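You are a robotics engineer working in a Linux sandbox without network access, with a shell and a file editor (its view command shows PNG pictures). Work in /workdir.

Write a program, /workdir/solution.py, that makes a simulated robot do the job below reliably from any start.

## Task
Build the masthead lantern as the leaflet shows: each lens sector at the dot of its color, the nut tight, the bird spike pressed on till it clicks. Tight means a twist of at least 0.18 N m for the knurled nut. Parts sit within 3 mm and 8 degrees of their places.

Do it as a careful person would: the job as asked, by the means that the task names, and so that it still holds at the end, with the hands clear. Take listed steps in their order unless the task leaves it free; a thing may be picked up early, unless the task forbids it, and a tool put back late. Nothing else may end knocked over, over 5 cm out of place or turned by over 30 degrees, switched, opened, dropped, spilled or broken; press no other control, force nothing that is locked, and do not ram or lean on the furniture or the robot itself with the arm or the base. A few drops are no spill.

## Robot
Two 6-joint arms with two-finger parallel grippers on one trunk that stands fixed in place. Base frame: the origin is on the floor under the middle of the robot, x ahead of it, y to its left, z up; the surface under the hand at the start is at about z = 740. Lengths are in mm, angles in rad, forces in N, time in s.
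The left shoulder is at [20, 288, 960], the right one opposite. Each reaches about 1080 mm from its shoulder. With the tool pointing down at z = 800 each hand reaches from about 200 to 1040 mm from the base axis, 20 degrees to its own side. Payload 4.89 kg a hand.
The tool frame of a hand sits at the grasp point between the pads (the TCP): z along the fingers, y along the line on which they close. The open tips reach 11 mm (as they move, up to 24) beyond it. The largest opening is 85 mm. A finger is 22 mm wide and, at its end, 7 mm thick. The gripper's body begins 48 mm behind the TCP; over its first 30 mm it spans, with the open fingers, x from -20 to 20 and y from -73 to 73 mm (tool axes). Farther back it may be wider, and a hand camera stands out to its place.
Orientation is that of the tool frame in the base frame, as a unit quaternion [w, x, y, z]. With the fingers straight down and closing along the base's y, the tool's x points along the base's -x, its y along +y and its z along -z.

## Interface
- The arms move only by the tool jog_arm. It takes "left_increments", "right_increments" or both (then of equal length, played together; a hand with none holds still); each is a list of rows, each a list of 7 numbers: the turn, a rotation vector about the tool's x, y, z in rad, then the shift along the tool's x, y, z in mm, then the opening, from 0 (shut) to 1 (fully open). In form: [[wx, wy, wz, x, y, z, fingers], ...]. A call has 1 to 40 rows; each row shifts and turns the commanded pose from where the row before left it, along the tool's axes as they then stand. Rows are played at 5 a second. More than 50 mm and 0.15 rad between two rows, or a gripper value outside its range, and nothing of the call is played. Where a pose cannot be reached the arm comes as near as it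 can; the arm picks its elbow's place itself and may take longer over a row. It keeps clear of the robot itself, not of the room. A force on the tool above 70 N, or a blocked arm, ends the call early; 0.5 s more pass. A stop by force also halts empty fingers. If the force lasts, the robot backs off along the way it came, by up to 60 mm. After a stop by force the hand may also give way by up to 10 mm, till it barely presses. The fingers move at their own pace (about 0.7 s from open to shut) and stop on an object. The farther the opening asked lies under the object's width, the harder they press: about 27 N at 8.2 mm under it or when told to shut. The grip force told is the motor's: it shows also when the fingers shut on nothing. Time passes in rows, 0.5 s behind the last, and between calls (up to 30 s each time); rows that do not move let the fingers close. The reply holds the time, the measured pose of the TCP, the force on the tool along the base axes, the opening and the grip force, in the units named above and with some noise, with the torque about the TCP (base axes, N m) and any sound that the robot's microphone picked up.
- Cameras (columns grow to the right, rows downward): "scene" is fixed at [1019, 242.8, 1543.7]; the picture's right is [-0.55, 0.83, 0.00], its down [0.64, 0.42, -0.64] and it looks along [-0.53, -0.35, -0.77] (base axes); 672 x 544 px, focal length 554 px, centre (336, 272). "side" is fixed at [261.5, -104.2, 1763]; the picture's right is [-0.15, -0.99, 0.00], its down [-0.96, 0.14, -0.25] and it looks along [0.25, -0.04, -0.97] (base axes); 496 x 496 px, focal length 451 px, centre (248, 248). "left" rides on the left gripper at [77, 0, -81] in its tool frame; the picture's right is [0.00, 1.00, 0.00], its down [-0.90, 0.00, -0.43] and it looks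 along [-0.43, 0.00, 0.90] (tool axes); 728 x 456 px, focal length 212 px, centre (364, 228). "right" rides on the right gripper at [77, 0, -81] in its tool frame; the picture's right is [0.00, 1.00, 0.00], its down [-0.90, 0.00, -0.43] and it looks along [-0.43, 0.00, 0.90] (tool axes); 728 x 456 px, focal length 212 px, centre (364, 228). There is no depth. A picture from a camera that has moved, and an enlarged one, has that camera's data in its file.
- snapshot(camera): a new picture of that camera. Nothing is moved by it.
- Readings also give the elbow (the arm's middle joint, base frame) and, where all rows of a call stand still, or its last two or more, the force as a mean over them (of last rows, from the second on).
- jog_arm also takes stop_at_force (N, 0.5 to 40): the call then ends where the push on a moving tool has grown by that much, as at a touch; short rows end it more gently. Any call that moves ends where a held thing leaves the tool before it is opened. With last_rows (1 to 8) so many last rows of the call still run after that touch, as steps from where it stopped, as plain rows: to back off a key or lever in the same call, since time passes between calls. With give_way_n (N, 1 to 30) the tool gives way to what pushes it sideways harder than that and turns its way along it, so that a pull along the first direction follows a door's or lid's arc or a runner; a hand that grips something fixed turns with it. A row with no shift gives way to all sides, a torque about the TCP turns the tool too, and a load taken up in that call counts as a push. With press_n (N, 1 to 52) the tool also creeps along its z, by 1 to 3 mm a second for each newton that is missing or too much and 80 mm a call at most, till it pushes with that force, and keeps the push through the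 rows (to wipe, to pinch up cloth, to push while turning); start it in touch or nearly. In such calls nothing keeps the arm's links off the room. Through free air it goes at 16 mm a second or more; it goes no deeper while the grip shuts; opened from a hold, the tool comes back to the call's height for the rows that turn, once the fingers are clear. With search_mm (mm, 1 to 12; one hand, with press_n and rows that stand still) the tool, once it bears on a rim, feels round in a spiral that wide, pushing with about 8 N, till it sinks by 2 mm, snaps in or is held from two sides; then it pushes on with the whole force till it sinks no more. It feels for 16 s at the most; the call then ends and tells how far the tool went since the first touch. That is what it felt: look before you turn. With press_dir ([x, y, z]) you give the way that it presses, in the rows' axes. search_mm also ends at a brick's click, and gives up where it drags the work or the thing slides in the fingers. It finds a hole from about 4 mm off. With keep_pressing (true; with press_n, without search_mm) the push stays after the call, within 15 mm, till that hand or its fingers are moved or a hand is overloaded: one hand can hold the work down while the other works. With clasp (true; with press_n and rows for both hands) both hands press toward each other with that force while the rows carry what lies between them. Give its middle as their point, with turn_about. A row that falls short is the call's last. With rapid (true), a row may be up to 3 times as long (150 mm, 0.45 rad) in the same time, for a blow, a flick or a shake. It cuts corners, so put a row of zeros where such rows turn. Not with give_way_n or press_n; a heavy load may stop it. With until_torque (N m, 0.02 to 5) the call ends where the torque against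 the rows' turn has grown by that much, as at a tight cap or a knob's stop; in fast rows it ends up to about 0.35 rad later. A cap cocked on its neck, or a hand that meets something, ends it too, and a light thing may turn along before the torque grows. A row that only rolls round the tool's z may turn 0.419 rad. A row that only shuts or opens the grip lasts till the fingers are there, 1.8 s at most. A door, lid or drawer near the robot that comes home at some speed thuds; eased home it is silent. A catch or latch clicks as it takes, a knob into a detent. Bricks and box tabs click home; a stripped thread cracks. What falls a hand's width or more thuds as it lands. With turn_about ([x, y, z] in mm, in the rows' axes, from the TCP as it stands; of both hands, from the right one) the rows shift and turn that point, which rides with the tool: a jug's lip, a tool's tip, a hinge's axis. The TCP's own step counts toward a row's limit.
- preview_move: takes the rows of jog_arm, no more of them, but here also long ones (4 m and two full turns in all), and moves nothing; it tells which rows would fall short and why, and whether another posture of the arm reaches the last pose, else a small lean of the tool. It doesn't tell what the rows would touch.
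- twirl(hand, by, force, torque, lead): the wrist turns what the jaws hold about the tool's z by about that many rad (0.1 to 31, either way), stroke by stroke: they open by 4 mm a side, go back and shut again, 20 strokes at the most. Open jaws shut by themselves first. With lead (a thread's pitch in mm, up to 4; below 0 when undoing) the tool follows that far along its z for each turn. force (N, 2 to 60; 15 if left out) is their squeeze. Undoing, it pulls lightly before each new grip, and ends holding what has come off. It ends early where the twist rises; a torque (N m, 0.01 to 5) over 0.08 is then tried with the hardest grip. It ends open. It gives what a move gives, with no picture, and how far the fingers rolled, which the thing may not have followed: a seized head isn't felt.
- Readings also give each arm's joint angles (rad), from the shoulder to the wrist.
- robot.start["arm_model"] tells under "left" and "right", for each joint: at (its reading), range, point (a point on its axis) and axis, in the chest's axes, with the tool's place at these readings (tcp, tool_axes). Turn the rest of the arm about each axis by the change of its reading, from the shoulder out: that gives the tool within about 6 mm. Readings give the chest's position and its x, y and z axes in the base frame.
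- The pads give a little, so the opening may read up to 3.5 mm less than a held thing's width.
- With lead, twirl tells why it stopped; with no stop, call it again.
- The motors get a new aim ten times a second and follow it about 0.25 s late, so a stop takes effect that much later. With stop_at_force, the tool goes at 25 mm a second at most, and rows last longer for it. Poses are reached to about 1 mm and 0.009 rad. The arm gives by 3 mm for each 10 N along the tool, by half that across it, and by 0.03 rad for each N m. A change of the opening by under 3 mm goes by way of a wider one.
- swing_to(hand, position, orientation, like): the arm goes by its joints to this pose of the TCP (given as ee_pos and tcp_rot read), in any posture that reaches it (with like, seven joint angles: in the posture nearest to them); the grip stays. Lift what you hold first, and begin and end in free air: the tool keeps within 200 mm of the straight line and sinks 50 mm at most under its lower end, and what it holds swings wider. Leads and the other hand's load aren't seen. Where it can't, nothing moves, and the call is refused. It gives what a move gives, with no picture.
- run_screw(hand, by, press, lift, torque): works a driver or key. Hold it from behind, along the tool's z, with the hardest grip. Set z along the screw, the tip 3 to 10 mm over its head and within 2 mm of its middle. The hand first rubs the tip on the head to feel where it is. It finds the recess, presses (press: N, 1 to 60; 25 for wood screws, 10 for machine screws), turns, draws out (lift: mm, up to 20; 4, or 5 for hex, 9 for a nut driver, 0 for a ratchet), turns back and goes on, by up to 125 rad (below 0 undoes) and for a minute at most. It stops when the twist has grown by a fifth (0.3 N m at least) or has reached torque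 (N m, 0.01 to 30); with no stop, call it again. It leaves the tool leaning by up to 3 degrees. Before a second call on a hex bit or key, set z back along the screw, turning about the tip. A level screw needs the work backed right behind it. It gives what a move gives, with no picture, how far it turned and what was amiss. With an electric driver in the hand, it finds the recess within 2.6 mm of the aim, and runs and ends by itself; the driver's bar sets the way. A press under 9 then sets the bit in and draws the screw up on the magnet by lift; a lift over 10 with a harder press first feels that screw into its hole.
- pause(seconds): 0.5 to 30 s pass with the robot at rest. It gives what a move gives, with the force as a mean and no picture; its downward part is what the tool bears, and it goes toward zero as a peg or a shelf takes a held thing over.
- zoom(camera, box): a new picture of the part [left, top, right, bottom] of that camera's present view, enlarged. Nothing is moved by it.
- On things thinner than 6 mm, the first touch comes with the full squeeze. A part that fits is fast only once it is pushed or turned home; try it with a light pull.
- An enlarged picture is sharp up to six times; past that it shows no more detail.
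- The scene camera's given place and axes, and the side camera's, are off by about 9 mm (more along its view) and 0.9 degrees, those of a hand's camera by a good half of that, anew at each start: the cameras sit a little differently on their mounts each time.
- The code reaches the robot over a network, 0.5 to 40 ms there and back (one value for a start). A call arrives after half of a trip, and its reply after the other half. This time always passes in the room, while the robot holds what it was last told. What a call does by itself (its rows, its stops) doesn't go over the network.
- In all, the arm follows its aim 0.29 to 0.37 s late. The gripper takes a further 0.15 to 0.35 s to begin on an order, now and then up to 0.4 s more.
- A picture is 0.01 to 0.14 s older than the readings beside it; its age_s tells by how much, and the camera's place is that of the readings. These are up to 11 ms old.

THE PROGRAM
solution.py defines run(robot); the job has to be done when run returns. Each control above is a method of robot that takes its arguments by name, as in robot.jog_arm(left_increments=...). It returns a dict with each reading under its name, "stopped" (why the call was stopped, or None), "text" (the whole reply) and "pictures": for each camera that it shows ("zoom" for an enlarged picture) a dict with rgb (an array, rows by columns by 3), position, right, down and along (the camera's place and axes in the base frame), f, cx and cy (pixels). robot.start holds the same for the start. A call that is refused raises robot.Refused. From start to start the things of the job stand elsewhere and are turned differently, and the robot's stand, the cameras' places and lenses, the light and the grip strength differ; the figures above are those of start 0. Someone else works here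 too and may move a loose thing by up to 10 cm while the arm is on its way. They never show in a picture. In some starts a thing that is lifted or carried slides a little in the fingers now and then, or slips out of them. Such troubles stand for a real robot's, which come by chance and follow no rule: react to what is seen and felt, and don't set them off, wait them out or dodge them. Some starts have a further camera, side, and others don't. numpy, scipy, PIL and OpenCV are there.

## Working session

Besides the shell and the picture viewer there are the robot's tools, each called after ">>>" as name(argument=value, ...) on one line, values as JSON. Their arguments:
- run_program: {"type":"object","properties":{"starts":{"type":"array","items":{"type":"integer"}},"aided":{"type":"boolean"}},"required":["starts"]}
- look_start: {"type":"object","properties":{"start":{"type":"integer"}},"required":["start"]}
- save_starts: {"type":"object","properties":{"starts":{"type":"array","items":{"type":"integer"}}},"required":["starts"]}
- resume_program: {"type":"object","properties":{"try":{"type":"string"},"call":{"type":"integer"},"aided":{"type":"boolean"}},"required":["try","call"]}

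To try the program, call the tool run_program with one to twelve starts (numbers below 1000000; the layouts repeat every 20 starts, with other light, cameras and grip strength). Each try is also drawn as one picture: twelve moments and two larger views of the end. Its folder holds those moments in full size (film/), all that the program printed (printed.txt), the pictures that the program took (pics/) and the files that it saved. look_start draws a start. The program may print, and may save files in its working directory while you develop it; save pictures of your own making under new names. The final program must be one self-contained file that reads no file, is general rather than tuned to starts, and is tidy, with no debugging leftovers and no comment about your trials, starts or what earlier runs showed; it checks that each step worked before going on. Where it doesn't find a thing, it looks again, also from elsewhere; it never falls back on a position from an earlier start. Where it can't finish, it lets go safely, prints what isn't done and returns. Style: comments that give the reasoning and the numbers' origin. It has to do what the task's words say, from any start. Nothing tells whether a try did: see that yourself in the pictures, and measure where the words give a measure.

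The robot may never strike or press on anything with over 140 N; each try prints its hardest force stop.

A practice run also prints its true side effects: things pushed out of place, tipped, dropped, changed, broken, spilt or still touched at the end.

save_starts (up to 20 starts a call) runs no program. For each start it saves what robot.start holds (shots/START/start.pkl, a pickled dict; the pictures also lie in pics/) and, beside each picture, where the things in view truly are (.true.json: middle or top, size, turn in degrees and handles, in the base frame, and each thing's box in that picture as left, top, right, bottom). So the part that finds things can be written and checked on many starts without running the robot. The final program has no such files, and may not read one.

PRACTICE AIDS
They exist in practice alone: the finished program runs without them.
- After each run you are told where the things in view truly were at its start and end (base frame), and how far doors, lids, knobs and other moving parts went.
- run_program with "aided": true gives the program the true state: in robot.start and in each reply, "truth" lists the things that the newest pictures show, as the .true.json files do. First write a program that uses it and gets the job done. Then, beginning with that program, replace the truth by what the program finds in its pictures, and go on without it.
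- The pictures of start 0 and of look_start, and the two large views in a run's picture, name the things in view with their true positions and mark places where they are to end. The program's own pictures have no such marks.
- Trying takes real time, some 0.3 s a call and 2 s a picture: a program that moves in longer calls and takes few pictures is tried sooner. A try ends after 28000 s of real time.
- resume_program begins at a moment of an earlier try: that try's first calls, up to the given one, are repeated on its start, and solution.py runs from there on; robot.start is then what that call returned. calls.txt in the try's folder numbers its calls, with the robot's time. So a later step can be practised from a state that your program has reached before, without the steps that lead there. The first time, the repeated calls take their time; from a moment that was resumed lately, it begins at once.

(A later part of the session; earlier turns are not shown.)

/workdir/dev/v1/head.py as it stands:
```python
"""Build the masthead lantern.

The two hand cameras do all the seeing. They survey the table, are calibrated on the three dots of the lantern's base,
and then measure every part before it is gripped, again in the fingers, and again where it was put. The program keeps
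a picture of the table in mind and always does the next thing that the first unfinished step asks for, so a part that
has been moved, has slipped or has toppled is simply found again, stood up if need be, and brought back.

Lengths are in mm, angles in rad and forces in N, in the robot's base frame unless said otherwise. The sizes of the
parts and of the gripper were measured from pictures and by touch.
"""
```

```bash
cd /workdir/dev; wc -l head.py geometry.py motion.py vision.py job.py; cat job.py
```

```text
   10 head.py
   95 geometry.py
  222 motion.py
  513 vision.py
  994 job.py
 1834 total
from vision import *

# ---------------------------------------------------------------------------------------------------------------------
# The table and what is on it
# ---------------------------------------------------------------------------------------------------------------------

# The leaflet's steps: name, kind, and the height of the part's underside over the table in the finished lantern.
STEPS = [("driver module", "driver", 10), ("lower lamp core", "core", 32), ("red sector", "red", 16),
         ("green sector", "green", 16), ("white sector", "white", 16), ("middle deck", "deck", 55),
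         ("upper lamp core", "core", 74), ("anchor light lens", "anchor", 69), ("hood", "hood", 97),
         ("knurled nut", "nut", 111), ("bird spike", "spike", 125)]
# Heights of the base's centre rod, of the three posts between the sectors, and of the collar round their groove.
ROD_TOP, POST_TOP, COLLAR_TOP = 134, 59, 22
# This clears any part however it lies: the largest is 58 mm across.
CARRYING_HEIGHT = 62
# How high up a part the fingertips end. As low as can be, for a safe hold, but the tips must clear what the part is
# set upon. A sector is held by its two edges, so the tips come down on the posts when its foot is just in the groove.
TIP_HEIGHT = dict(driver=10, core=10, deck=2.5, anchor=16, hood=2.5, nut=2, spike=3, red=39.5, green=39.5, white=39.5)
# Turn and lean (degrees) of the hand, and where the base then lies in the tool frame: near and far, left and right,
# so that a shift of the camera can be told from a turn.
CALIBRATION_POSES = [(0, 0, (0, 0, 400)), (0, 0, (0, 100, 190)), (90, -25, (0, 0, 190)), (90, 20, (0, 0, 190)),
                     (90, 0, (100, 0, 82)), (0, 0, (0, 0, 170)), (-90, 0, (100, 0, 82)), (-90, 20, (0, 0, 190)),
                     (-90, -25, (0, 0, 190)), (-90, 0, (0, 0, 400)), (0, 0, (0, -100, 190))]


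@dataclass(eq=False)
class Part:
    name: str
    kind: str
    seat: float
    pose: Pose = None           # None while it is lost
    near: np.ndarray = None     # where to look for it first when it is lost
    seated: bool = False
    tries: int = 0
    misses: int = 0             # grips in a row that did not get it

    def __post_init__(self):
        self.shape = SHAPES[self.kind]
        self.sector = self.kind in DOTS
        self.edge = 24.5 * np.cos(self.shape.half) * self.sector    # x of the line between a sector's two edges
        self.place = Pose(UP * self.seat, spin(UP * DOTS.get(self.kind, 0)))

    @property
    def middle(self):
        return self.pose.out(self.shape.middle)

    def width(self, hold):
        """Between the pads, when the part has the pose `hold` in the tool frame."""
        return np.ptp(self.shape.hull @ hold.axes[1])

    def tilt(self, pose):
        """From upright. A sector lying on its edges counts as upside down: it too takes two moves to stand up."""
        rise = pose.axes[2, 2] if self.kind in ONE_WAY_UP else abs(pose.axes[2, 2])
        if self.sector and rise < 0.5 and pose.axes[2, 0] > 0.5:
            return np.pi
        return np.arccos(np.clip(rise, -1, 1))


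class Bench:
    """What is on the table, as the hand cameras see it, and how to move the hands clear of it."""

    def __init__(self, robot):
        self.arms = [Arm(robot, "left"), Arm(robot, "right")]
        self.arm = self.arms[1]                 # the one at work; the other is parked
        self.parts = [Part(*step) for step in STEPS]
        self.table_z, self.base = 740.0, None   # the height given for the table, till it is measured
        self.leaflet, self.free_spots, self.not_table = np.zeros((0, 4)), np.zeros((0, 3)), np.zeros((0, 3))
        self.held = self.hold = None            # the part in the fingers, and its pose in the tool frame

    def in_turn(self):
        return sorted(self.arms, key=lambda arm: arm is not self.arm)

    def loose_things(self, but=None):
        """Upright cylinders (x, y, radius, top) around the leaflet and the parts on the table."""
        found = [self.leaflet]
        for part in self.parts:
            if part.pose and not part.seated and part is not but and part is not self.held:
                hull = part.pose.out(part.shape.hull)
                found.append([(*part.middle[:2], apart(hull, part.middle).max(), hull[:, 2].max())])
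        return np.vstack(found)

    def obstacles(self, but=None, shy=0):
        """The same with flange, body and rod of the lantern as far as it is built, made wider by `shy`. The rod
        counts as 15 mm in radius, or it could pass between the points of the hand's hull."""
        top = max([POST_TOP] + [part.seat + part.shape.height for part in self.parts if part.seated])
        steps = (46, 6), (32, min(top, 111)), (15, max(top, ROD_TOP))
        return np.vstack([self.loose_things(but)] + [(*self.base.pos[:2], radius + shy, self.table_z + height)
                                                     for radius, height in steps if self.base])

    @staticmethod
    def gaps(points, obstacles):
        """How far each point is beside each obstacle, and how far above it."""
        near = obstacles[apart(obstacles, points[0]) < 400]
        return apart(points[:, None], near) - near[:, 2], points[:, 2:] - near[:, 3]

    def room(self, arm, tool, opening, obstacles):
        """The least distance from the hand to anything on the table, up to 15 mm; -inf if it meets the table."""
        points = arm.hull(tool, opening)
        if points[:, 2].min() < self.table_z + 0.4:
            return -np.inf
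        return np.maximum(*self.gaps(points, obstacles)).min(initial=15)

    def clear_of_things(self, tool):
        """The pose within reach, and raised till the hand is in free air."""
        tool = self.arm.within_reach(tool)
        while self.room(self.arm, tool, self.arm.opening, self.obstacles(shy=10)) < 15:
            tool = self.arm.within_reach(tool.shifted(15 * UP))
        return tool

    def route(self, arm, goal):
        """Corners of a way that is only as high as the things under it ask, so that a part that slips doesn't fall
        far. The lantern is shunned by 40 mm in case it has been moved."""
        way = [arm.aim] + [arm.within_reach(pose) for pose in arm.between(arm.aim, goal, 30)[:-1]] + [goal]
        obstacles, heights = self.obstacles(shy=40), []
        for tool in way:
            points = arm.hull(tool, arm.opening)
            if self.held:
                points = np.vstack([points, (tool @ self.hold).out(self.held.shape.hull[::5])])
            beside, above = self.gaps(points, obstacles)
            heights.append(tool.pos[2] + max(self.table_z + CARRYING_HEIGHT - points[:, 2].min(),
                                             12 - above[beside < 25].min(initial=1e3)))
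        heights[0], heights[-1] = max(heights[0], arm.aim.pos[2]), max(heights[-1], goal.pos[2])
        index = np.arange(len(way))     # the arm cuts corners, so it climbs a step early and by ramps
        heights = (heights - 25 * np.maximum(abs(index - index[:, None]) - 1, 0)).max(1)
        return [tool.shifted(UP * (z - tool.pos[2])) for tool, z in zip(way, heights)] + [goal]

    def travel(self, goal, arm=None):
        arm = arm or self.arm
        for _ in range(2):
            arrived = arm.move(*self.route(arm, goal), step=45)
            self.check_grip()
            if arrived:
                return
            if arm.overloaded:
                break
        raise Blocked(f"the {arm.side} arm cannot get to {goal.pos.round()}")

    def presses_on(self, width):
        """Whether the fingers press on a thing about this wide; the pads give up to 3.5 mm."""
        return self.arm.squeeze > 2 and -6 < self.arm.width - width < 4

    def check_grip(self):
        if self.held and not self.presses_on(self.held.width(self.hold)):
            raise Dropped

    def go_and_look(self, tool):
        """A picture from where the arm has got to serves as well, should it fall short."""
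        with suppress(Blocked):
            self.travel(tool)

    def park(self, arm):
        spot = Pose([660, 520 * arm.sign, self.table_z + 530], tool_axes(0))    # well above the other arm's work
        if norm(arm.tool.pos - spot.pos) > 10:
            self.travel(spot, arm)

    def use(self, arm):
        self.park(self.arms[arm is self.arms[0]])
        self.arm = arm

    def view(self, point, reach):
        return View(self.arm.picture(point, reach), self.arm.mount, self.arm.table_tint)

    def look_from_above(self, point, height):
        self.go_and_look(self.arm.within_reach(Pose([point[0] + 20, point[1], self.table_z + height], tool_axes(0))))
        return self.arm.picture(np.array([*point[:2], self.table_z]), 170)

    def survey(self, shift=0):
        """Overlapping pictures of all the table within reach, each arm on its own side, from over the leaflet's top.
        Most of what they show is table, which tells each camera's colour cast."""
        views = []
        for arm in self.in_turn():
            self.use(arm)
            tiles = [(x, 150) for x in (290, 510, 730)] + [(x, 430) for x in (730, 510, 290)]
            pictures = [self.look_from_above((x + shift, (y + shift) * arm.sign), 370) for x, y in tiles]
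            tints = np.vstack([log_colour(picture["rgb"][::6, ::6]).reshape(-1, 3) @ TINT.T for picture in pictures])
            arm.table_tint = np.median(tints, axis=0)
            arm.table_tint = np.median(tints[bare(tints - arm.table_tint)], axis=0)
            views += [(arm, View(picture, arm.mount, arm.table_tint)) for picture in pictures]
        return views

    def map_table(self, views):
        """On a 10 mm grid: large patches that no view shows as table are the floor or the leaflet. The leaflet
        stands beyond the parts, leans back by 30 degrees (1.7 mm up for each mm) and is 200 deep and 265 high."""
        cells = np.stack(np.meshgrid(np.arange(150, 1000, 10), np.arange(-700, 701, 10), indexing="ij"), -1)
        cells = np.dstack([cells, np.full(cells.shape[:2], self.table_z)])
        covered = np.ones(cells.shape[:2], np.uint8)
        for view in views:
            pixels = view.project(cells)
            covered &= ~(view.shows(pixels) & bare(sample(view.tint, pixels)))
        for part in self.parts:
            if part.pose:
                covered &= apart(cells, part.middle) > part.shape.radius + 12
        covered = cv2.morphologyEx(cv2.medianBlur(covered, 3), cv2.MORPH_OPEN, np.ones((3, 3)))
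        _, labels, stats, _ = cv2.connectedComponentsWithStats(covered)
        covered &= stats[labels, cv2.CC_STAT_AREA] > 200
        ahead = covered * (cells[..., 0] > 500) * (np.abs(cells[..., 1]) < 550)
        behind = 10 * np.cumsum(ahead, axis=0)
        rim = ahead > cv2.erode(ahead, np.ones((3, 3)))
        some = (ahead > 0) & (behind < 200) & (rim | (behind % 20 == 10) & (cells[..., 1] % 20 == 0))
        self.leaflet = np.c_[cells[some][:, :2], np.where(rim, 8, 12)[some],
                             self.table_z + np.minimum(10 + 1.7 * behind[some], 265)]
        self.free_spots = cells[::3, ::3][cv2.dilate(covered, np.ones((15, 15)))[::3, ::3] == 0]
        # A part that stands at the table's edge makes a bulge in the floor's patch; 90 mm are more than any part.
        self.not_table = cells[cv2.morphologyEx(covered, cv2.MORPH_OPEN, np.ones((9, 9))) > 0]

    def identify(self, views):
        """Share the sightings of upright parts out among the steps, the clearest first. A white sector looks like
        a piece of the anchor lens, so it comes last."""
        sightings = [(share - (kind == "white"), kind, pose) for view in views for kind in {p.kind for p in self.parts}
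                     for share, pose in detect(view, kind, self.table_z) if share > 0.42]
        for _, kind, pose in sorted(sightings, key=lambda sighting: -sighting[0]):
            part = next((p for p in self.parts if p.kind == kind and p.pose is None), None)
            if part and self.vacant(pose.out(part.shape.middle), part):
                part.pose = pose

    def others(self, part):
        return [other for other in self.parts if other.pose and other is not part and not other.seated]

    def vacant(self, spot, part):
        """Whether the part's middle can be there: not on the lantern, another part, the leaflet or the floor."""
        return (apart(spot, self.base.pos) > 36
                and all(apart(spot, other.middle) > other.shape.radius * (1 - 0.5 * other.sector) + 3
                        for other in self.others(part))
                and (apart(self.not_table, spot) < 15).sum() < 6)

    def sightings(self, view, part, fallen=True):
        known = [other.pose.out(other.shape.hull) for other in self.others(part)]
        known.append(self.base.out(SHAPES["base"].hull))
        known.append(self.leaflet[self.leaflet[:, 3] > self.table_z + 40][:, [0, 1, 3]])
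        return detect(view, part.kind, self.table_z, fallen, lambda spot: self.vacant(spot, part), known)

    def grounded(self, pose):
        return pose.shifted(UP * (self.table_z - pose.pos[2]))

    def explore(self):
        """Find the base, calibrate both cameras on it, and then read the same pictures again for the parts."""
        for shift in (0, 70, -50):
            views = self.survey(shift)
            found = list(filter(None, (detect_base(view, self.table_z) for _, view in views)))
            if found:
                break
        else:
            raise Trouble("the lantern base is nowhere to be seen")
        self.base = self.grounded(max(found, key=lambda hit: hit[0])[1])
        self.map_table([view for _, view in views])
        for arm in self.in_turn():
            self.calibrate(arm)
        for arm, view in views:
            view.remount(arm.mount)
        self.identify([view for _, view in views])
        self.map_table([view for _, view in views])

    def calibrate(self, arm):
        """Find how the camera really sits on the hand from the base's three dots, seen from all round."""
        self.use(arm)
        for _ in range(3):
            seen = []
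            for turn, lean, offset in CALIBRATION_POSES:
                axes = tool_axes(arm.facing(self.base.pos) + deg(turn), deg(lean))
                tool = self.clear_of_things(Pose(self.base.pos - axes @ offset, axes))
                if not (arm.reaches(tool) and arm.can_visit([tool])):
                    continue
                self.travel(tool)
                view, before = self.view(self.base.pos, 80), self.base
                found = detect_base(view, self.table_z, lambda spot: apart(spot, before.pos) < 30)
                if found:
                    seen.append((view, found[1]))
                else:
                    self.search_base()
                    if apart(self.base.pos, before.pos) > 25:   # it was moved, so the views so far don't count
                        seen = []
< truncated lines 279-698 >
... posts, which lines it up."""
        arm, outward = self.arm, seat.axes[:, 0]
        arm.move(self.tool_for(seat).shifted(SECTOR_ENTRY * outward + 40 * UP), step=25)
        self.check_grip()
        stopped = arm.touch(-25 * UP, 5) or arm.touch((3 - SECTOR_ENTRY) * outward, 3)
        self.check_grip()
        if stopped:
            return False
        self.measure_hold()
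        arm.move(self.tool_for(seat).shifted(8.5 * UP - 0.5 * outward), step=2)
        arm.touch(-12 * UP, 4, 1.5)
        self.check_grip()
        return self.bottom() < COLLAR_TOP

    def mount(self, part):
        seat = self.hover_over_base(part)
        askew = part.sector and abs(self.hold.axes[1, 0]) > np.sin(deg(12))    # it has turned, and is barely held
        if seat is None or askew:
            self.put_down(SHIFT)
        elif (self.lower_into_groove if part.sector else self.thread_on_rod)(part, seat):
            self.let_go(self.arm.width + 9)
            self.review(part)
        else:
            self.lift_off()

    def lift_off(self):
        self.arm.move(self.arm.aim.shifted(UP * (ROD_TOP + 14 - self.bottom())), step=10)
        self.check_grip()

    def find_on_base(self, view, part):
        """The part's pose at its seat or above it; None if it isn't there. One for the rod may hang at any height,
        and a sector may stand on the collar, a little outside its groove. Of a sector only the top rim counts, as
        the groove has the outline of its foot."""
        seat, shape, found = self.base @ part.place, part.shape, []
        if part.sector:
            on_collar = seat.shifted(UP * (COLLAR_TOP - part.seat) + 2.5 * seat.axes[:, 0])
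            guesses = [seat, best_of(view, shape, [on_collar], 1.5, 0.7)[0]]
        else:
            guesses = [best_of(view, shape, [seat.shifted(z * UP) for z in range(ROD_TOP - part.seat)], 0, 1)[0]]
        for guess in guesses:
            pose, _ = fit(view, shape, guess, freedom(0.7, 0.7, 0.7, 0.04 if part.sector else 0.02, 0.04 * part.sector))
            points, pixels, along = view.trace(shape, pose)
            upper = pose.into(points)[:, 2] > 40 * part.sector - 1
            found.append((view.nearest(pixels[upper], along[upper], 1.5)[0].mean() - 0.05 * len(found), pose))
        share, pose = max(found, key=lambda item: item[0])
        return pose if share > 0.43 else None

    def out_of_seat(self, part):
        """How far the part's worst corner is from where it belongs."""
        seat = self.base @ part.place
        return norm(part.pose.out(part.shape.hull) - seat.out(part.shape.hull), axis=1).max() if part.pose else np.inf

    def check_seat(self, part, within=SEATED_WITHIN):
        """Look whether the part sits right, from other sides too if it doesn't seem to. A sector is looked at from
        its inner side, for from outside one that stands on the collar hides the same spot as one in the groove.
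        If it isn't seen in place it is tucked in before the next look."""
        part.near = self.base.pos
        for turn in (None, 1.2, -1.2):
            if part.sector:
                if turn:
                    self.tuck(part)
                inside = (self.base @ part.place).yaw + (turn or 0) / 2
                turn = self.arm.nearest_yaw(inside, self.base.pos) - self.arm.facing(self.base.pos)
            part.pose = self.find_on_base(self.inspect_base(turn, None if part.sector else part), part)
            part.seated = self.out_of_seat(part) < within
            if part.seated:
                return

    def tuck(self, part):
        """Push a sector that leans or stands outside its groove home, 13 mm under its top, with the side of the shut
        fingers (11 mm from the TCP): from well outside the flange to just inside the sector's 26 mm radius."""
        seat = self.base @ part.place
        for arm in self.in_turn():
            yaw = min(seat.yaw, seat.yaw + np.pi, key=lambda yaw: abs(wrap(yaw - arm.facing(seat.pos))))
            tool = Pose(self.base.pos + 68 * seat.axes[:, 0] + UP * (47 + fingertip(0)), tool_axes(yaw))
            if arm.reaches(tool):
                break
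        else:
            return
        self.use(arm)
        arm.opening = 0
        self.travel(tool.shifted(25 * UP))
        if not arm.touch(-25 * UP, 5):
            arm.touch(-31.5 * seat.axes[:, 0], 4, 2)
            arm.move(tool, step=10)

    def review(self, part):
        """After a part was let go or has fallen over the base: see that it sits and that the sectors, which stand
        loose until the deck is on, still do. Whatever is on the lantern but not in its place is taken off again."""
        self.check_seat(part, dict(nut=10, spike=6).get(part.kind, SEATED_WITHIN))  # these two are not yet home
        self.take_back(part)
        if not any(other.seated for other in self.parts if other.kind == "deck"):
            for other in self.parts:
                if other.sector and other.seated and other is not part:
                    self.check_seat(other)
                    self.take_back(other)

    def take_back(self, part):
        """Set a part that was seen on the lantern, but out of its place, back on the table."""
        for _ in range(3):
            if part.seated or not part.pose:
                return
            options = [(handicap + 9 * (arm is not self.arm), arm, tool) for arm in self.arms
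                       for tool, handicap in self.top_grips(arm, part) if arm.reaches(tool)]
            _, arm, tool = min(options, key=lambda option: option[0])
            self.use(arm)
            arm.opening = part.width(tool.inverse() @ part.pose) + 10
            if not part.sector:
                tool = tool.shifted(UP * max(0, self.table_z + LOWEST_OVER_ROD - 2 - tool.pos[2]))
            self.travel(tool.shifted(UP * (self.table_z + ROD_TOP + 14 - part.pose.pos[2])))
            self.take(part, tool)
            if self.held:
                self.lift_off()
                return self.put_down(SHIFT)
            self.check_seat(part)
        if part.pose and not part.seated:
            raise Trouble(f"the {part.name} is stuck on the lantern")

    def advance(self, part):
        """Do the next thing that the part's state asks for."""
        part.tries += 1
        if part.tries > 50:
            raise Trouble(f"the {part.name} could not be put in place")
        if self.held and not self.presses_on(part.width(self.hold)):
            print(f"The {part.name} slipped from the fingers.")
            part.pose, part.near = None, self.arm.tool.pos
            self.let_go(part.width(self.hold) + 16)
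            if apart(part.near, self.base.pos) < 60:
                self.review(part)
        elif self.held:
            self.mount(part)
        elif part.pose:
            self.fetch(part)
        else:
            self.search(part)
            if not part.pose:
                self.review(part)       # it may be on the lantern after all
            if not part.pose:
                raise Trouble(f"the {part.name} is nowhere to be seen")

    def holding_poses(self):
        """Ways for a hand to press the flange down: leaning by 45 degrees, clear of the other hand, its fingers
        66 mm apart astride the 60 mm collar. Each with the pose that the hand comes in from."""
        options, obstacles = [], self.loose_things()
        for (arm, other), yaw in product((self.arms, self.arms[::-1]), deg(np.arange(0, 360, 15))):
            axes = tool_axes(yaw, deg(45))
            tool = Pose(self.base.pos - 20 * heading(yaw) + 6 * UP - axes @ [11, 0, fingertip(66)], axes)
            back = tool.shifted(8 * UP - 110 * axes[:, 2])
            if arm.reaches(tool) and arm.reaches(back) and other.reaches(self.over_nut(other, 90)):
                room = min(self.room(arm, pose, 66, obstacles) for pose in (tool, back))
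                if room > 3:
                    options.append((abs(wrap(yaw + arm.sign * deg(60))) - room / 10, arm, other, tool, back))
        return [option[1:] for option in sorted(options, key=lambda option: option[0])]

    def over_nut(self, arm, height):
        """The hand on the lantern's axis, its fingertips this far over the hood."""
        return Pose(self.base.pos + UP * (111 + height + fingertip(26)), tool_axes(arm.facing(self.base.pos)))

    def hold_base(self):
        """The base stands loose and would turn with the nut, so one hand presses it down; returns that hand.
        20 N at the flange holds about twice the twist asked."""
        options = self.holding_poses()
        for _ in range(15):
            if not options:
                break
            holder, turner, tool, back = options.pop(0)
            before = self.base
            self.use(turner)
            self.inspect_base(0)
            if apart(self.base.pos, before.pos) < 10:
                if not holder.can_visit([back.shifted(60 * UP), back, tool]):
                    continue
                holder.opening = 66
                self.travel(back, holder)
                self.inspect_base(0)
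            if apart(self.base.pos, before.pos) >= 10:
                options = self.holding_poses()
                continue
            tool, along = tool.shifted(self.base.pos - before.pos), tool.axes[:, 2]
            if holder.move(tool.shifted(8 * UP - 30 * along), step=20) and not holder.touch(30 * along, 6):
                holder.touch(-12 * UP, 4)
                holder.press_down(20)
                if holder.force[2] > 12 and norm(holder.tool.pos - tool.pos) < 6:
                    return holder
            self.release_base(holder)
        raise Trouble("no hand can hold the base while the nut is turned")

    def release_base(self, holder):
        holder.back_off(12 * UP)
        holder.back_off(-100 * holder.aim.axes[:, 2])

    def take_nut(self, nut, hard):
        """Open the fingers, wind the wrist back and take the nut anew, the fingertips 3 mm over the hood. Under a
        light grip the pads slide round the nut once it is down, so it does no harm to turn too far."""
        arm, width, start = self.arm, 2 * nut.shape.radius, self.over_nut(self.arm, 3)
        start = start.turned(UP * STROKE / 2, start.pos)
        arm.grip(width + 10)
        arm.roll(arm.posture(start)[2] - arm.posture(arm.aim)[2])
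        if norm(arm.tool.pos - start.pos) > 1.3:
            arm.settle(start, 0 * UP)
        arm.grip(0 if hard else width - SECTOR_SQUEEZE)
        return self.presses_on(width)

    def feel_twist(self):
        """Turn on in small steps, over two of the nut's twelve flats at most, as the pads' hold comes and goes with
        them. Returns the twist that the nut has withstood in two readings."""
        twists = [0, 0]
        while len(twists) < 18 and twists[1] < TWIST_AIMED_AT:
            self.arm.roll(0.07)
            twists = sorted(twists + [self.arm.twist], reverse=True)
        return twists[1]

    def run_down(self, nut, thread):
        """Run the nut down this much thread and tighten it; returns the twist that it has withstood. The pads of a
        weak gripper slide before the twist aimed at, but each new grip takes the nut a little farther."""
        strokes, withstood = int(thread / PITCH * 2 * np.pi / STROKE) + 1, 0
        for _ in range(4):
            for _ in range(strokes):
                if self.take_nut(nut, hard=False):
                    self.arm.roll(STROKE)
            if self.take_nut(nut, hard=True):
                withstood = max(withstood, self.feel_twist())
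            if withstood >= TWIST_AIMED_AT:
                break
            strokes = 2 if withstood < TIGHT / 2 else 0
        return withstood

    def tighten(self, nut):
        """One hand holds the base and the other turns; then a look shows whether the nut has come down."""
        thread, opening = THREAD, 2 * nut.shape.radius + 12
        for _ in range(3):
            holder = self.hold_base()
            try:
                self.track_base()
                self.arm.opening = opening
                self.arm.move(self.over_nut(self.arm, 25), step=20)
                self.nut_twist = max(self.nut_twist, self.run_down(nut, thread))
            finally:
                self.let_go(opening)
                self.release_base(holder)
            self.park(holder)
            self.check_seat(nut)
            if nut.seated and self.nut_twist > TIGHT + 0.02:
                return
            if not nut.seated:
                self.nut_twist = 0
            if nut.pose:
                thread = float(np.clip(nut.pose.pos[2] - self.table_z - nut.seat, 0, THREAD))
        if not nut.seated:
            raise Trouble("the nut does not run down its thread")

    def press_home(self, spike):
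        """The spike mostly clicks as it is put on. If it hasn't, the fingertips press on the shoulder of its
        16 mm cap, on either side of the needle."""
        for force in (10, 16, 24):
            if any(arm.heard_snap for arm in self.arms):
                return
            self.inspect_base(0)
            self.arm.opening = 9
            above = self.base.pos + UP * (spike.seat + 16 + 12 + fingertip(9))
            self.arm.settle(Pose(above, tool_axes(self.arm.facing(above))), 0 * UP)
            self.arm.touch(-20 * UP, force, 2)
            self.arm.back_off(45 * UP)
        self.check_seat(spike, 1.5)
        if not spike.seated:
            raise Trouble("the bird spike does not click")

    def build(self):
        self.explore()
        for step, part in enumerate(self.parts):
            while undone := [earlier for earlier in self.parts[:step + 1] if not earlier.seated]:
                with suppress(Dropped):
                    self.advance(self.held or undone[0])
            if part.kind == "nut":
                self.tighten(part)
            if part.kind == "spike":
                self.press_home(part)

    def withdraw(self):
        """Set down what is still held, and take both hands away."""
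        mishaps = Trouble, Dropped, self.arm.robot.Refused
        with suppress(*mishaps):
            if self.held:
                self.put_down(SHIFT)
        with suppress(*mishaps):
            if self.held:
                self.arm.touch(-self.bottom() * UP, 3)
                self.let_go(self.arm.width + 16)
        for arm in self.in_turn():
            with suppress(*mishaps):
                self.park(arm)


def run(robot):
    builder = Builder(robot)
    try:
        builder.build()
        print(f"The lantern is built and the bird spike is on. The nut withstood {builder.nut_twist:.2f} N m.")
        if builder.nut_twist < TIGHT:
            print("Not done: the nut is not tight enough, as the pads slide round it.")
    except Exception as reason:     # whatever went wrong, the hands have to come clear
        print(f"Stopped: {reason}.")
        print("Not in place:", ", ".join(part.name for part in builder.parts if not part.seated) or "nothing")
    builder.withdraw()
```

```bash
cd /workdir/dev; cat head.py motion.py
```

```text
"""Build the masthead lantern.

The two hand cameras do all the seeing. They survey the table, are calibrated on the three dots of the lantern's base,
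and then measure every part before it is gripped, again in the fingers, and again where it was put. The program keeps
a picture of the table in mind and always does the next thing that the first unfinished step asks for, so a part that
has been moved, has slipped or has toppled is simply found again, stood up if need be, and brought back.

Lengths are in mm, angles in rad and forces in N, in the robot's base frame unless said otherwise. The sizes of the
parts and of the gripper were measured from pictures and by touch.
"""
from geometry import *

# ---------------------------------------------------------------------------------------------------------------------
# The arms
# ---------------------------------------------------------------------------------------------------------------------


def tool_axes(yaw, lean=0.0):
    """Fingers down, camera behind the heading `yaw`; `lean` swings the fingertips forward."""
    return spin(UP * yaw) @ np.diag([-1.0, 1.0, -1.0]) @ spin([0.0, -lean, 0.0])


def yaw_and_lean(axes):
    """The reverse of tool_axes."""
    yaw = np.arctan2(-axes[0, 1], axes[1, 1])
    return yaw, np.arctan2(axes[:, 2] @ heading(yaw), -axes[2, 2])


def fingertip(width):
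    """How far the tips reach past the TCP: they swing on a 57 mm link, from 24 mm shut to 11 mm open."""
    sine = width / 114.3 - 0.092
    return 24.3 - 57.15 * (1 - np.sqrt(1 - sine ** 2))


@cache
def gripper_hull(width):
    """Points at most 15 mm apart that fill the hand. Each box is x from, to, y from, to, z from, to in the tool
    frame, and is mirrored in y."""
    half = width / 2
    boxes = [(-11, 11, half, half + 13, -15, fingertip(width)),     # finger
             (-14, 14, half, 35 + 0.37 * width, -40, -15),          # its links
             (-20, 20, 0, 60 + 0.15 * width, -80, -48),             # knuckles
             (-52, 37, 0, 37, -120, -80),                           # body
             (37, 100, 0, 25, -120, -80),                           # camera
             (-37, 37, 0, 37, -240, -120)]                          # flange
    points = np.vstack([list(product(*(np.linspace(a, b, int((b - a) / 15) + 2) for a, b in zip(box[::2], box[1::2]))))
                        for box in boxes])
    return np.vstack([points, points * [1, -1, 1]])


# The underside of the forearm's end, which comes low when the hand leans.
WRIST_HULL = grid(50, 25) - 55 * UP


def camera_pose(picture):
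    """The axes come rounded, so the nearest true rotation is taken."""
    left, _, right = np.linalg.svd(np.array([picture[key] for key in ("right", "down", "along")]).T)
    return Pose(picture["position"], left @ right)


class Arm:
    """One arm: where it is (tool), where it was told to be (aim), and the rows that take it elsewhere."""

    # From the arm's model: the last two axes cross 242 mm behind the TCP, a link of 100 mm leads from there to the
    # forearm's end, and the wrist is offset by 134 mm from the plane through the first axis.
    HAND, LINK, OFFSET = 242, 100, 134
    # Nearer to the first axis the hand meets the robot's own arm; farther from the shoulder the elbow is stretched.
    NEAREST, LONGEST = 290, 800

    def __init__(self, robot, side):
        self.robot, self.side = robot, side
        self.sign = 1 if side == "left" else -1
        start = robot.start
        self.pivot = np.add(start["chest position"],
                            np.array(start["arm_model"][side]["point"][0]) @ start["chest axes"])
        self.opening, self.heard_snap = 85.0, False
        self.read(start)
        self.aim = self.tool
        self.lens = start["pictures"][side]
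        self.camera = self.tool.inverse() @ camera_pose(self.lens)
        self.mount = np.zeros(6)                    # how far the camera is off its given place: shift and turn
        self.table_tint = np.zeros(2, np.float32)   # the colour of the table in this camera

    def read(self, reply):
        w, x, y, z = reply[self.side + "_tcp_rot"]
        self.tool = Pose(reply[self.side + "_ee_pos"], Rotation.from_quat([x, y, z, w]).as_matrix())
        self.force, self.twist = np.array(reply[self.side + "_force"]), reply[self.side + "_torque"][2]
        self.width, self.squeeze = reply[self.side + "_width"], reply[self.side + "_finger_force"]
        self.stopped = reply["stopped"]
        self.overloaded = "limit" in (self.stopped or "")
        self.heard_snap |= "snap" in str(reply.get("heard"))

    def out_to_wrist(self, tool):
        return (tool.pos - self.HAND * tool.axes[:, 2] - self.pivot) * [1, 1, 0]

    def azimuth(self, tool):
        """The heading of the plane in which the arm bends."""
        out = self.out_to_wrist(tool)
        return np.arctan2(out[1], out[0]) + self.sign * np.arcsin(min(1, self.OFFSET / norm(out)))

    def facing(self, point):
        """The yaw at which the last joint is in the middle of its range when the hand is over this point."""
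        return self.azimuth(Pose(point, tool_axes(0)))

    def nearest_yaw(self, yaw, point):
        """As near to this yaw as the last joint easily turns when the hand is over the point."""
        return self.facing(point) + np.clip(wrap(yaw - self.facing(point)), -2.5, 2.5)

    def posture(self, tool):
        """The end of the forearm, the stretch to it from the shoulder, and the roll of the last joint."""
        across = heading(self.azimuth(tool) + np.pi / 2)
        link = np.cross(tool.axes[:, 2], across)
        link /= norm(link)
        wrist = tool.pos - self.HAND * tool.axes[:, 2] - self.LINK * link
        stretch = norm(np.cross(wrist - self.pivot, across))
        return wrist, stretch, np.arctan2(tool.axes[:, 1] @ link, -tool.axes[:, 0] @ link)

    def reaches(self, tool):
        """A quick guess, good for sifting many poses; can_visit has the last word."""
        _, stretch, roll = self.posture(tool)
        return norm(self.out_to_wrist(tool)) > self.NEAREST - 5 and stretch < self.LONGEST and abs(roll) < 2.9

    def hull(self, tool, opening):
        wrist = self.posture(tool)[0]
        return np.vstack([tool.out(gripper_hull(round(opening))), wrist + WRIST_HULL])

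    def within_reach(self, tool):
        """The pose, moved straight toward the shoulder or away from it as far as the arm's reach asks."""
        out = self.out_to_wrist(tool)
        return tool.shifted(out / norm(out) * (max(0, self.NEAREST - norm(out))
                                               - 1.3 * max(0, self.posture(tool)[1] - self.LONGEST + 5)))

    def between(self, begin, end, step, turn=0.13):
        """Poses after `begin` up to `end`, turning the way that doesn't wind the last joint to its stop."""
        angles, rests = [], []
        for pose in (begin, end):
            yaw, lean = yaw_and_lean(pose.axes)
            middle = self.azimuth(pose) if begin.angle_to(end) > 0.15 or not angles else angles[0][0]
            angles.append(np.array([middle + wrap(yaw - middle), lean]))
            rests.append(rotvec(tool_axes(yaw, lean).T @ pose.axes))
        count = 1 + int(max(norm(end.pos - begin.pos) / step,
                            (norm(angles[1] - angles[0]) + norm(rests[1] - rests[0])) / turn))
        return [Pose(pos, tool_axes(*angle) @ spin(rest)) for pos, angle, rest in
                zip(*(np.linspace(*ends, count + 1)[1:] for ends in ((begin.pos, end.pos), angles, rests)))]

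    def rows(self, poses):
        steps = [a.inverse() @ b for a, b in zip([self.aim] + poses, poses)]
        return [[round(float(v), 6) for v in (*rotvec(s.axes), *s.pos, self.opening / 85)] for s in steps]

    def can_visit(self, tools):
        """Ask the robot itself, which also knows its body and the other arm."""
        poses = [self.aim]
        for tool in tools:
            poses += [self.within_reach(pose) for pose in self.between(poses[-1], tool, 200, 0.6)[:-1]] + [tool]
        try:
            reply = self.robot.preview_move(**{self.side + "_increments": self.rows(poses[1:])})
        except self.robot.Refused:
            return True
        return "fall short" not in reply["text"]

    def play(self, poses, **options):
        """One row for each pose. True if none was stopped and the hand is where it was sent. Rows count from the
        commanded pose, which the robot sets to the measured one after a stop or a clear miss."""
        for first in range(0, len(poses), 40):
            some = poses[first:first + 40]
            self.read(self.robot.jog_arm(**{self.side + "_increments": self.rows(some)}, **options))
            self.aim = some[-1]
            miss = max(norm(self.tool.pos - self.aim.pos), 100 * self.tool.angle_to(self.aim))
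            if self.stopped or miss > 1.8:
                self.aim = self.tool
            if self.stopped or miss > 6:
                return False
        return True

    def move(self, *corners, step=40.0, **options):
        """Straight from corner to corner, `step` mm a row. The last row is doubled, as the arm follows late."""
        poses = [self.aim]
        for corner in corners:
            poses += self.between(poses[-1], corner, step)
        return self.play(poses[1:] + poses[-1:], **options)

    def touch(self, by, force, step=5.0):
        """Move straight till something pushes back with this force. True if the move was stopped."""
        begin = self.aim
        self.move(begin.shifted(by), step=step, stop_at_force=force)
        if self.stopped:
            self.aim = begin.shifted(by * ((self.tool.pos - begin.pos) @ by) / (by @ by))
        return bool(self.stopped)

    def settle(self, tool, point):
        """Bring `point` (tool frame) right over its place. The joints stick, so each try comes from 5 mm above."""
        arrived = self.move(tool, step=5, stop_at_force=8)
        for _ in range(3):
            error = tool.out(point) - self.tool.out(point)
            if not arrived or norm(error * [1, 1, 0.6]) < 0.5:
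                break
            aim = self.aim.shifted(0.3 * error)
            arrived = self.move(aim.shifted(5 * UP), aim.shifted(5 * UP), aim)
        return arrived

    def back_off(self, by):
        """Move away from a thing. Losing touch with it can end the call, and the move is then taken up again."""
        goal = self.aim.shifted(by)
        if not self.move(goal, step=12):
            self.move(goal, step=12)

    def press_down(self, force):
        """Bear down with this force, and keep doing so till the hand is next moved."""
        self.play([self.aim] * 8, press_n=force, press_dir=[float(v) for v in -UP @ self.aim.axes], keep_pressing=True)
        self.aim = self.tool

    def roll(self, by):
        """Turn the hand about its own axis; such rows may turn 0.419 rad each."""
        turns = [*np.linspace(0, by, 2 + int(abs(by) / 0.41))[1:]] + [by] * int(abs(by) > 0.2)
        self.play([self.aim @ Pose(0 * UP, spin(UP * turn)) for turn in turns])

    def grip(self, opening):
        """Three rows at rest give the fingers time to begin and to get there."""
        self.opening = float(np.clip(opening, 0, 85))
        self.play([self.aim] * 3)

    def picture(self, point, reach):
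        """An enlarged picture (six times at most) of what lies within `reach` mm of the point, and where the
        fingers are, which hide a part of it."""
        seen = (self.tool @ self.camera).into(point)
        half = np.array(self.lens["rgb"].shape[1::-1]) / 2
        box = half * np.clip(reach * self.lens["f"] / seen[2] / half[1], 1 / 6, 1)
        middle = np.clip([self.lens["cx"], self.lens["cy"]] + self.lens["f"] * seen[:2] / seen[2], box, 2 * half - box)
        reply = self.robot.zoom(camera=self.side, box=[*map(float, middle - box), *map(float, middle + box)])
        hull = gripper_hull(round(self.width))
        fingers = [self.tool.out(hull[(hull[:, 2] > -45) & (hull[:, 1] * side >= 0)]) for side in (-1, 1)]
        return dict(reply["pictures"]["zoom"], fingers=fingers)
```

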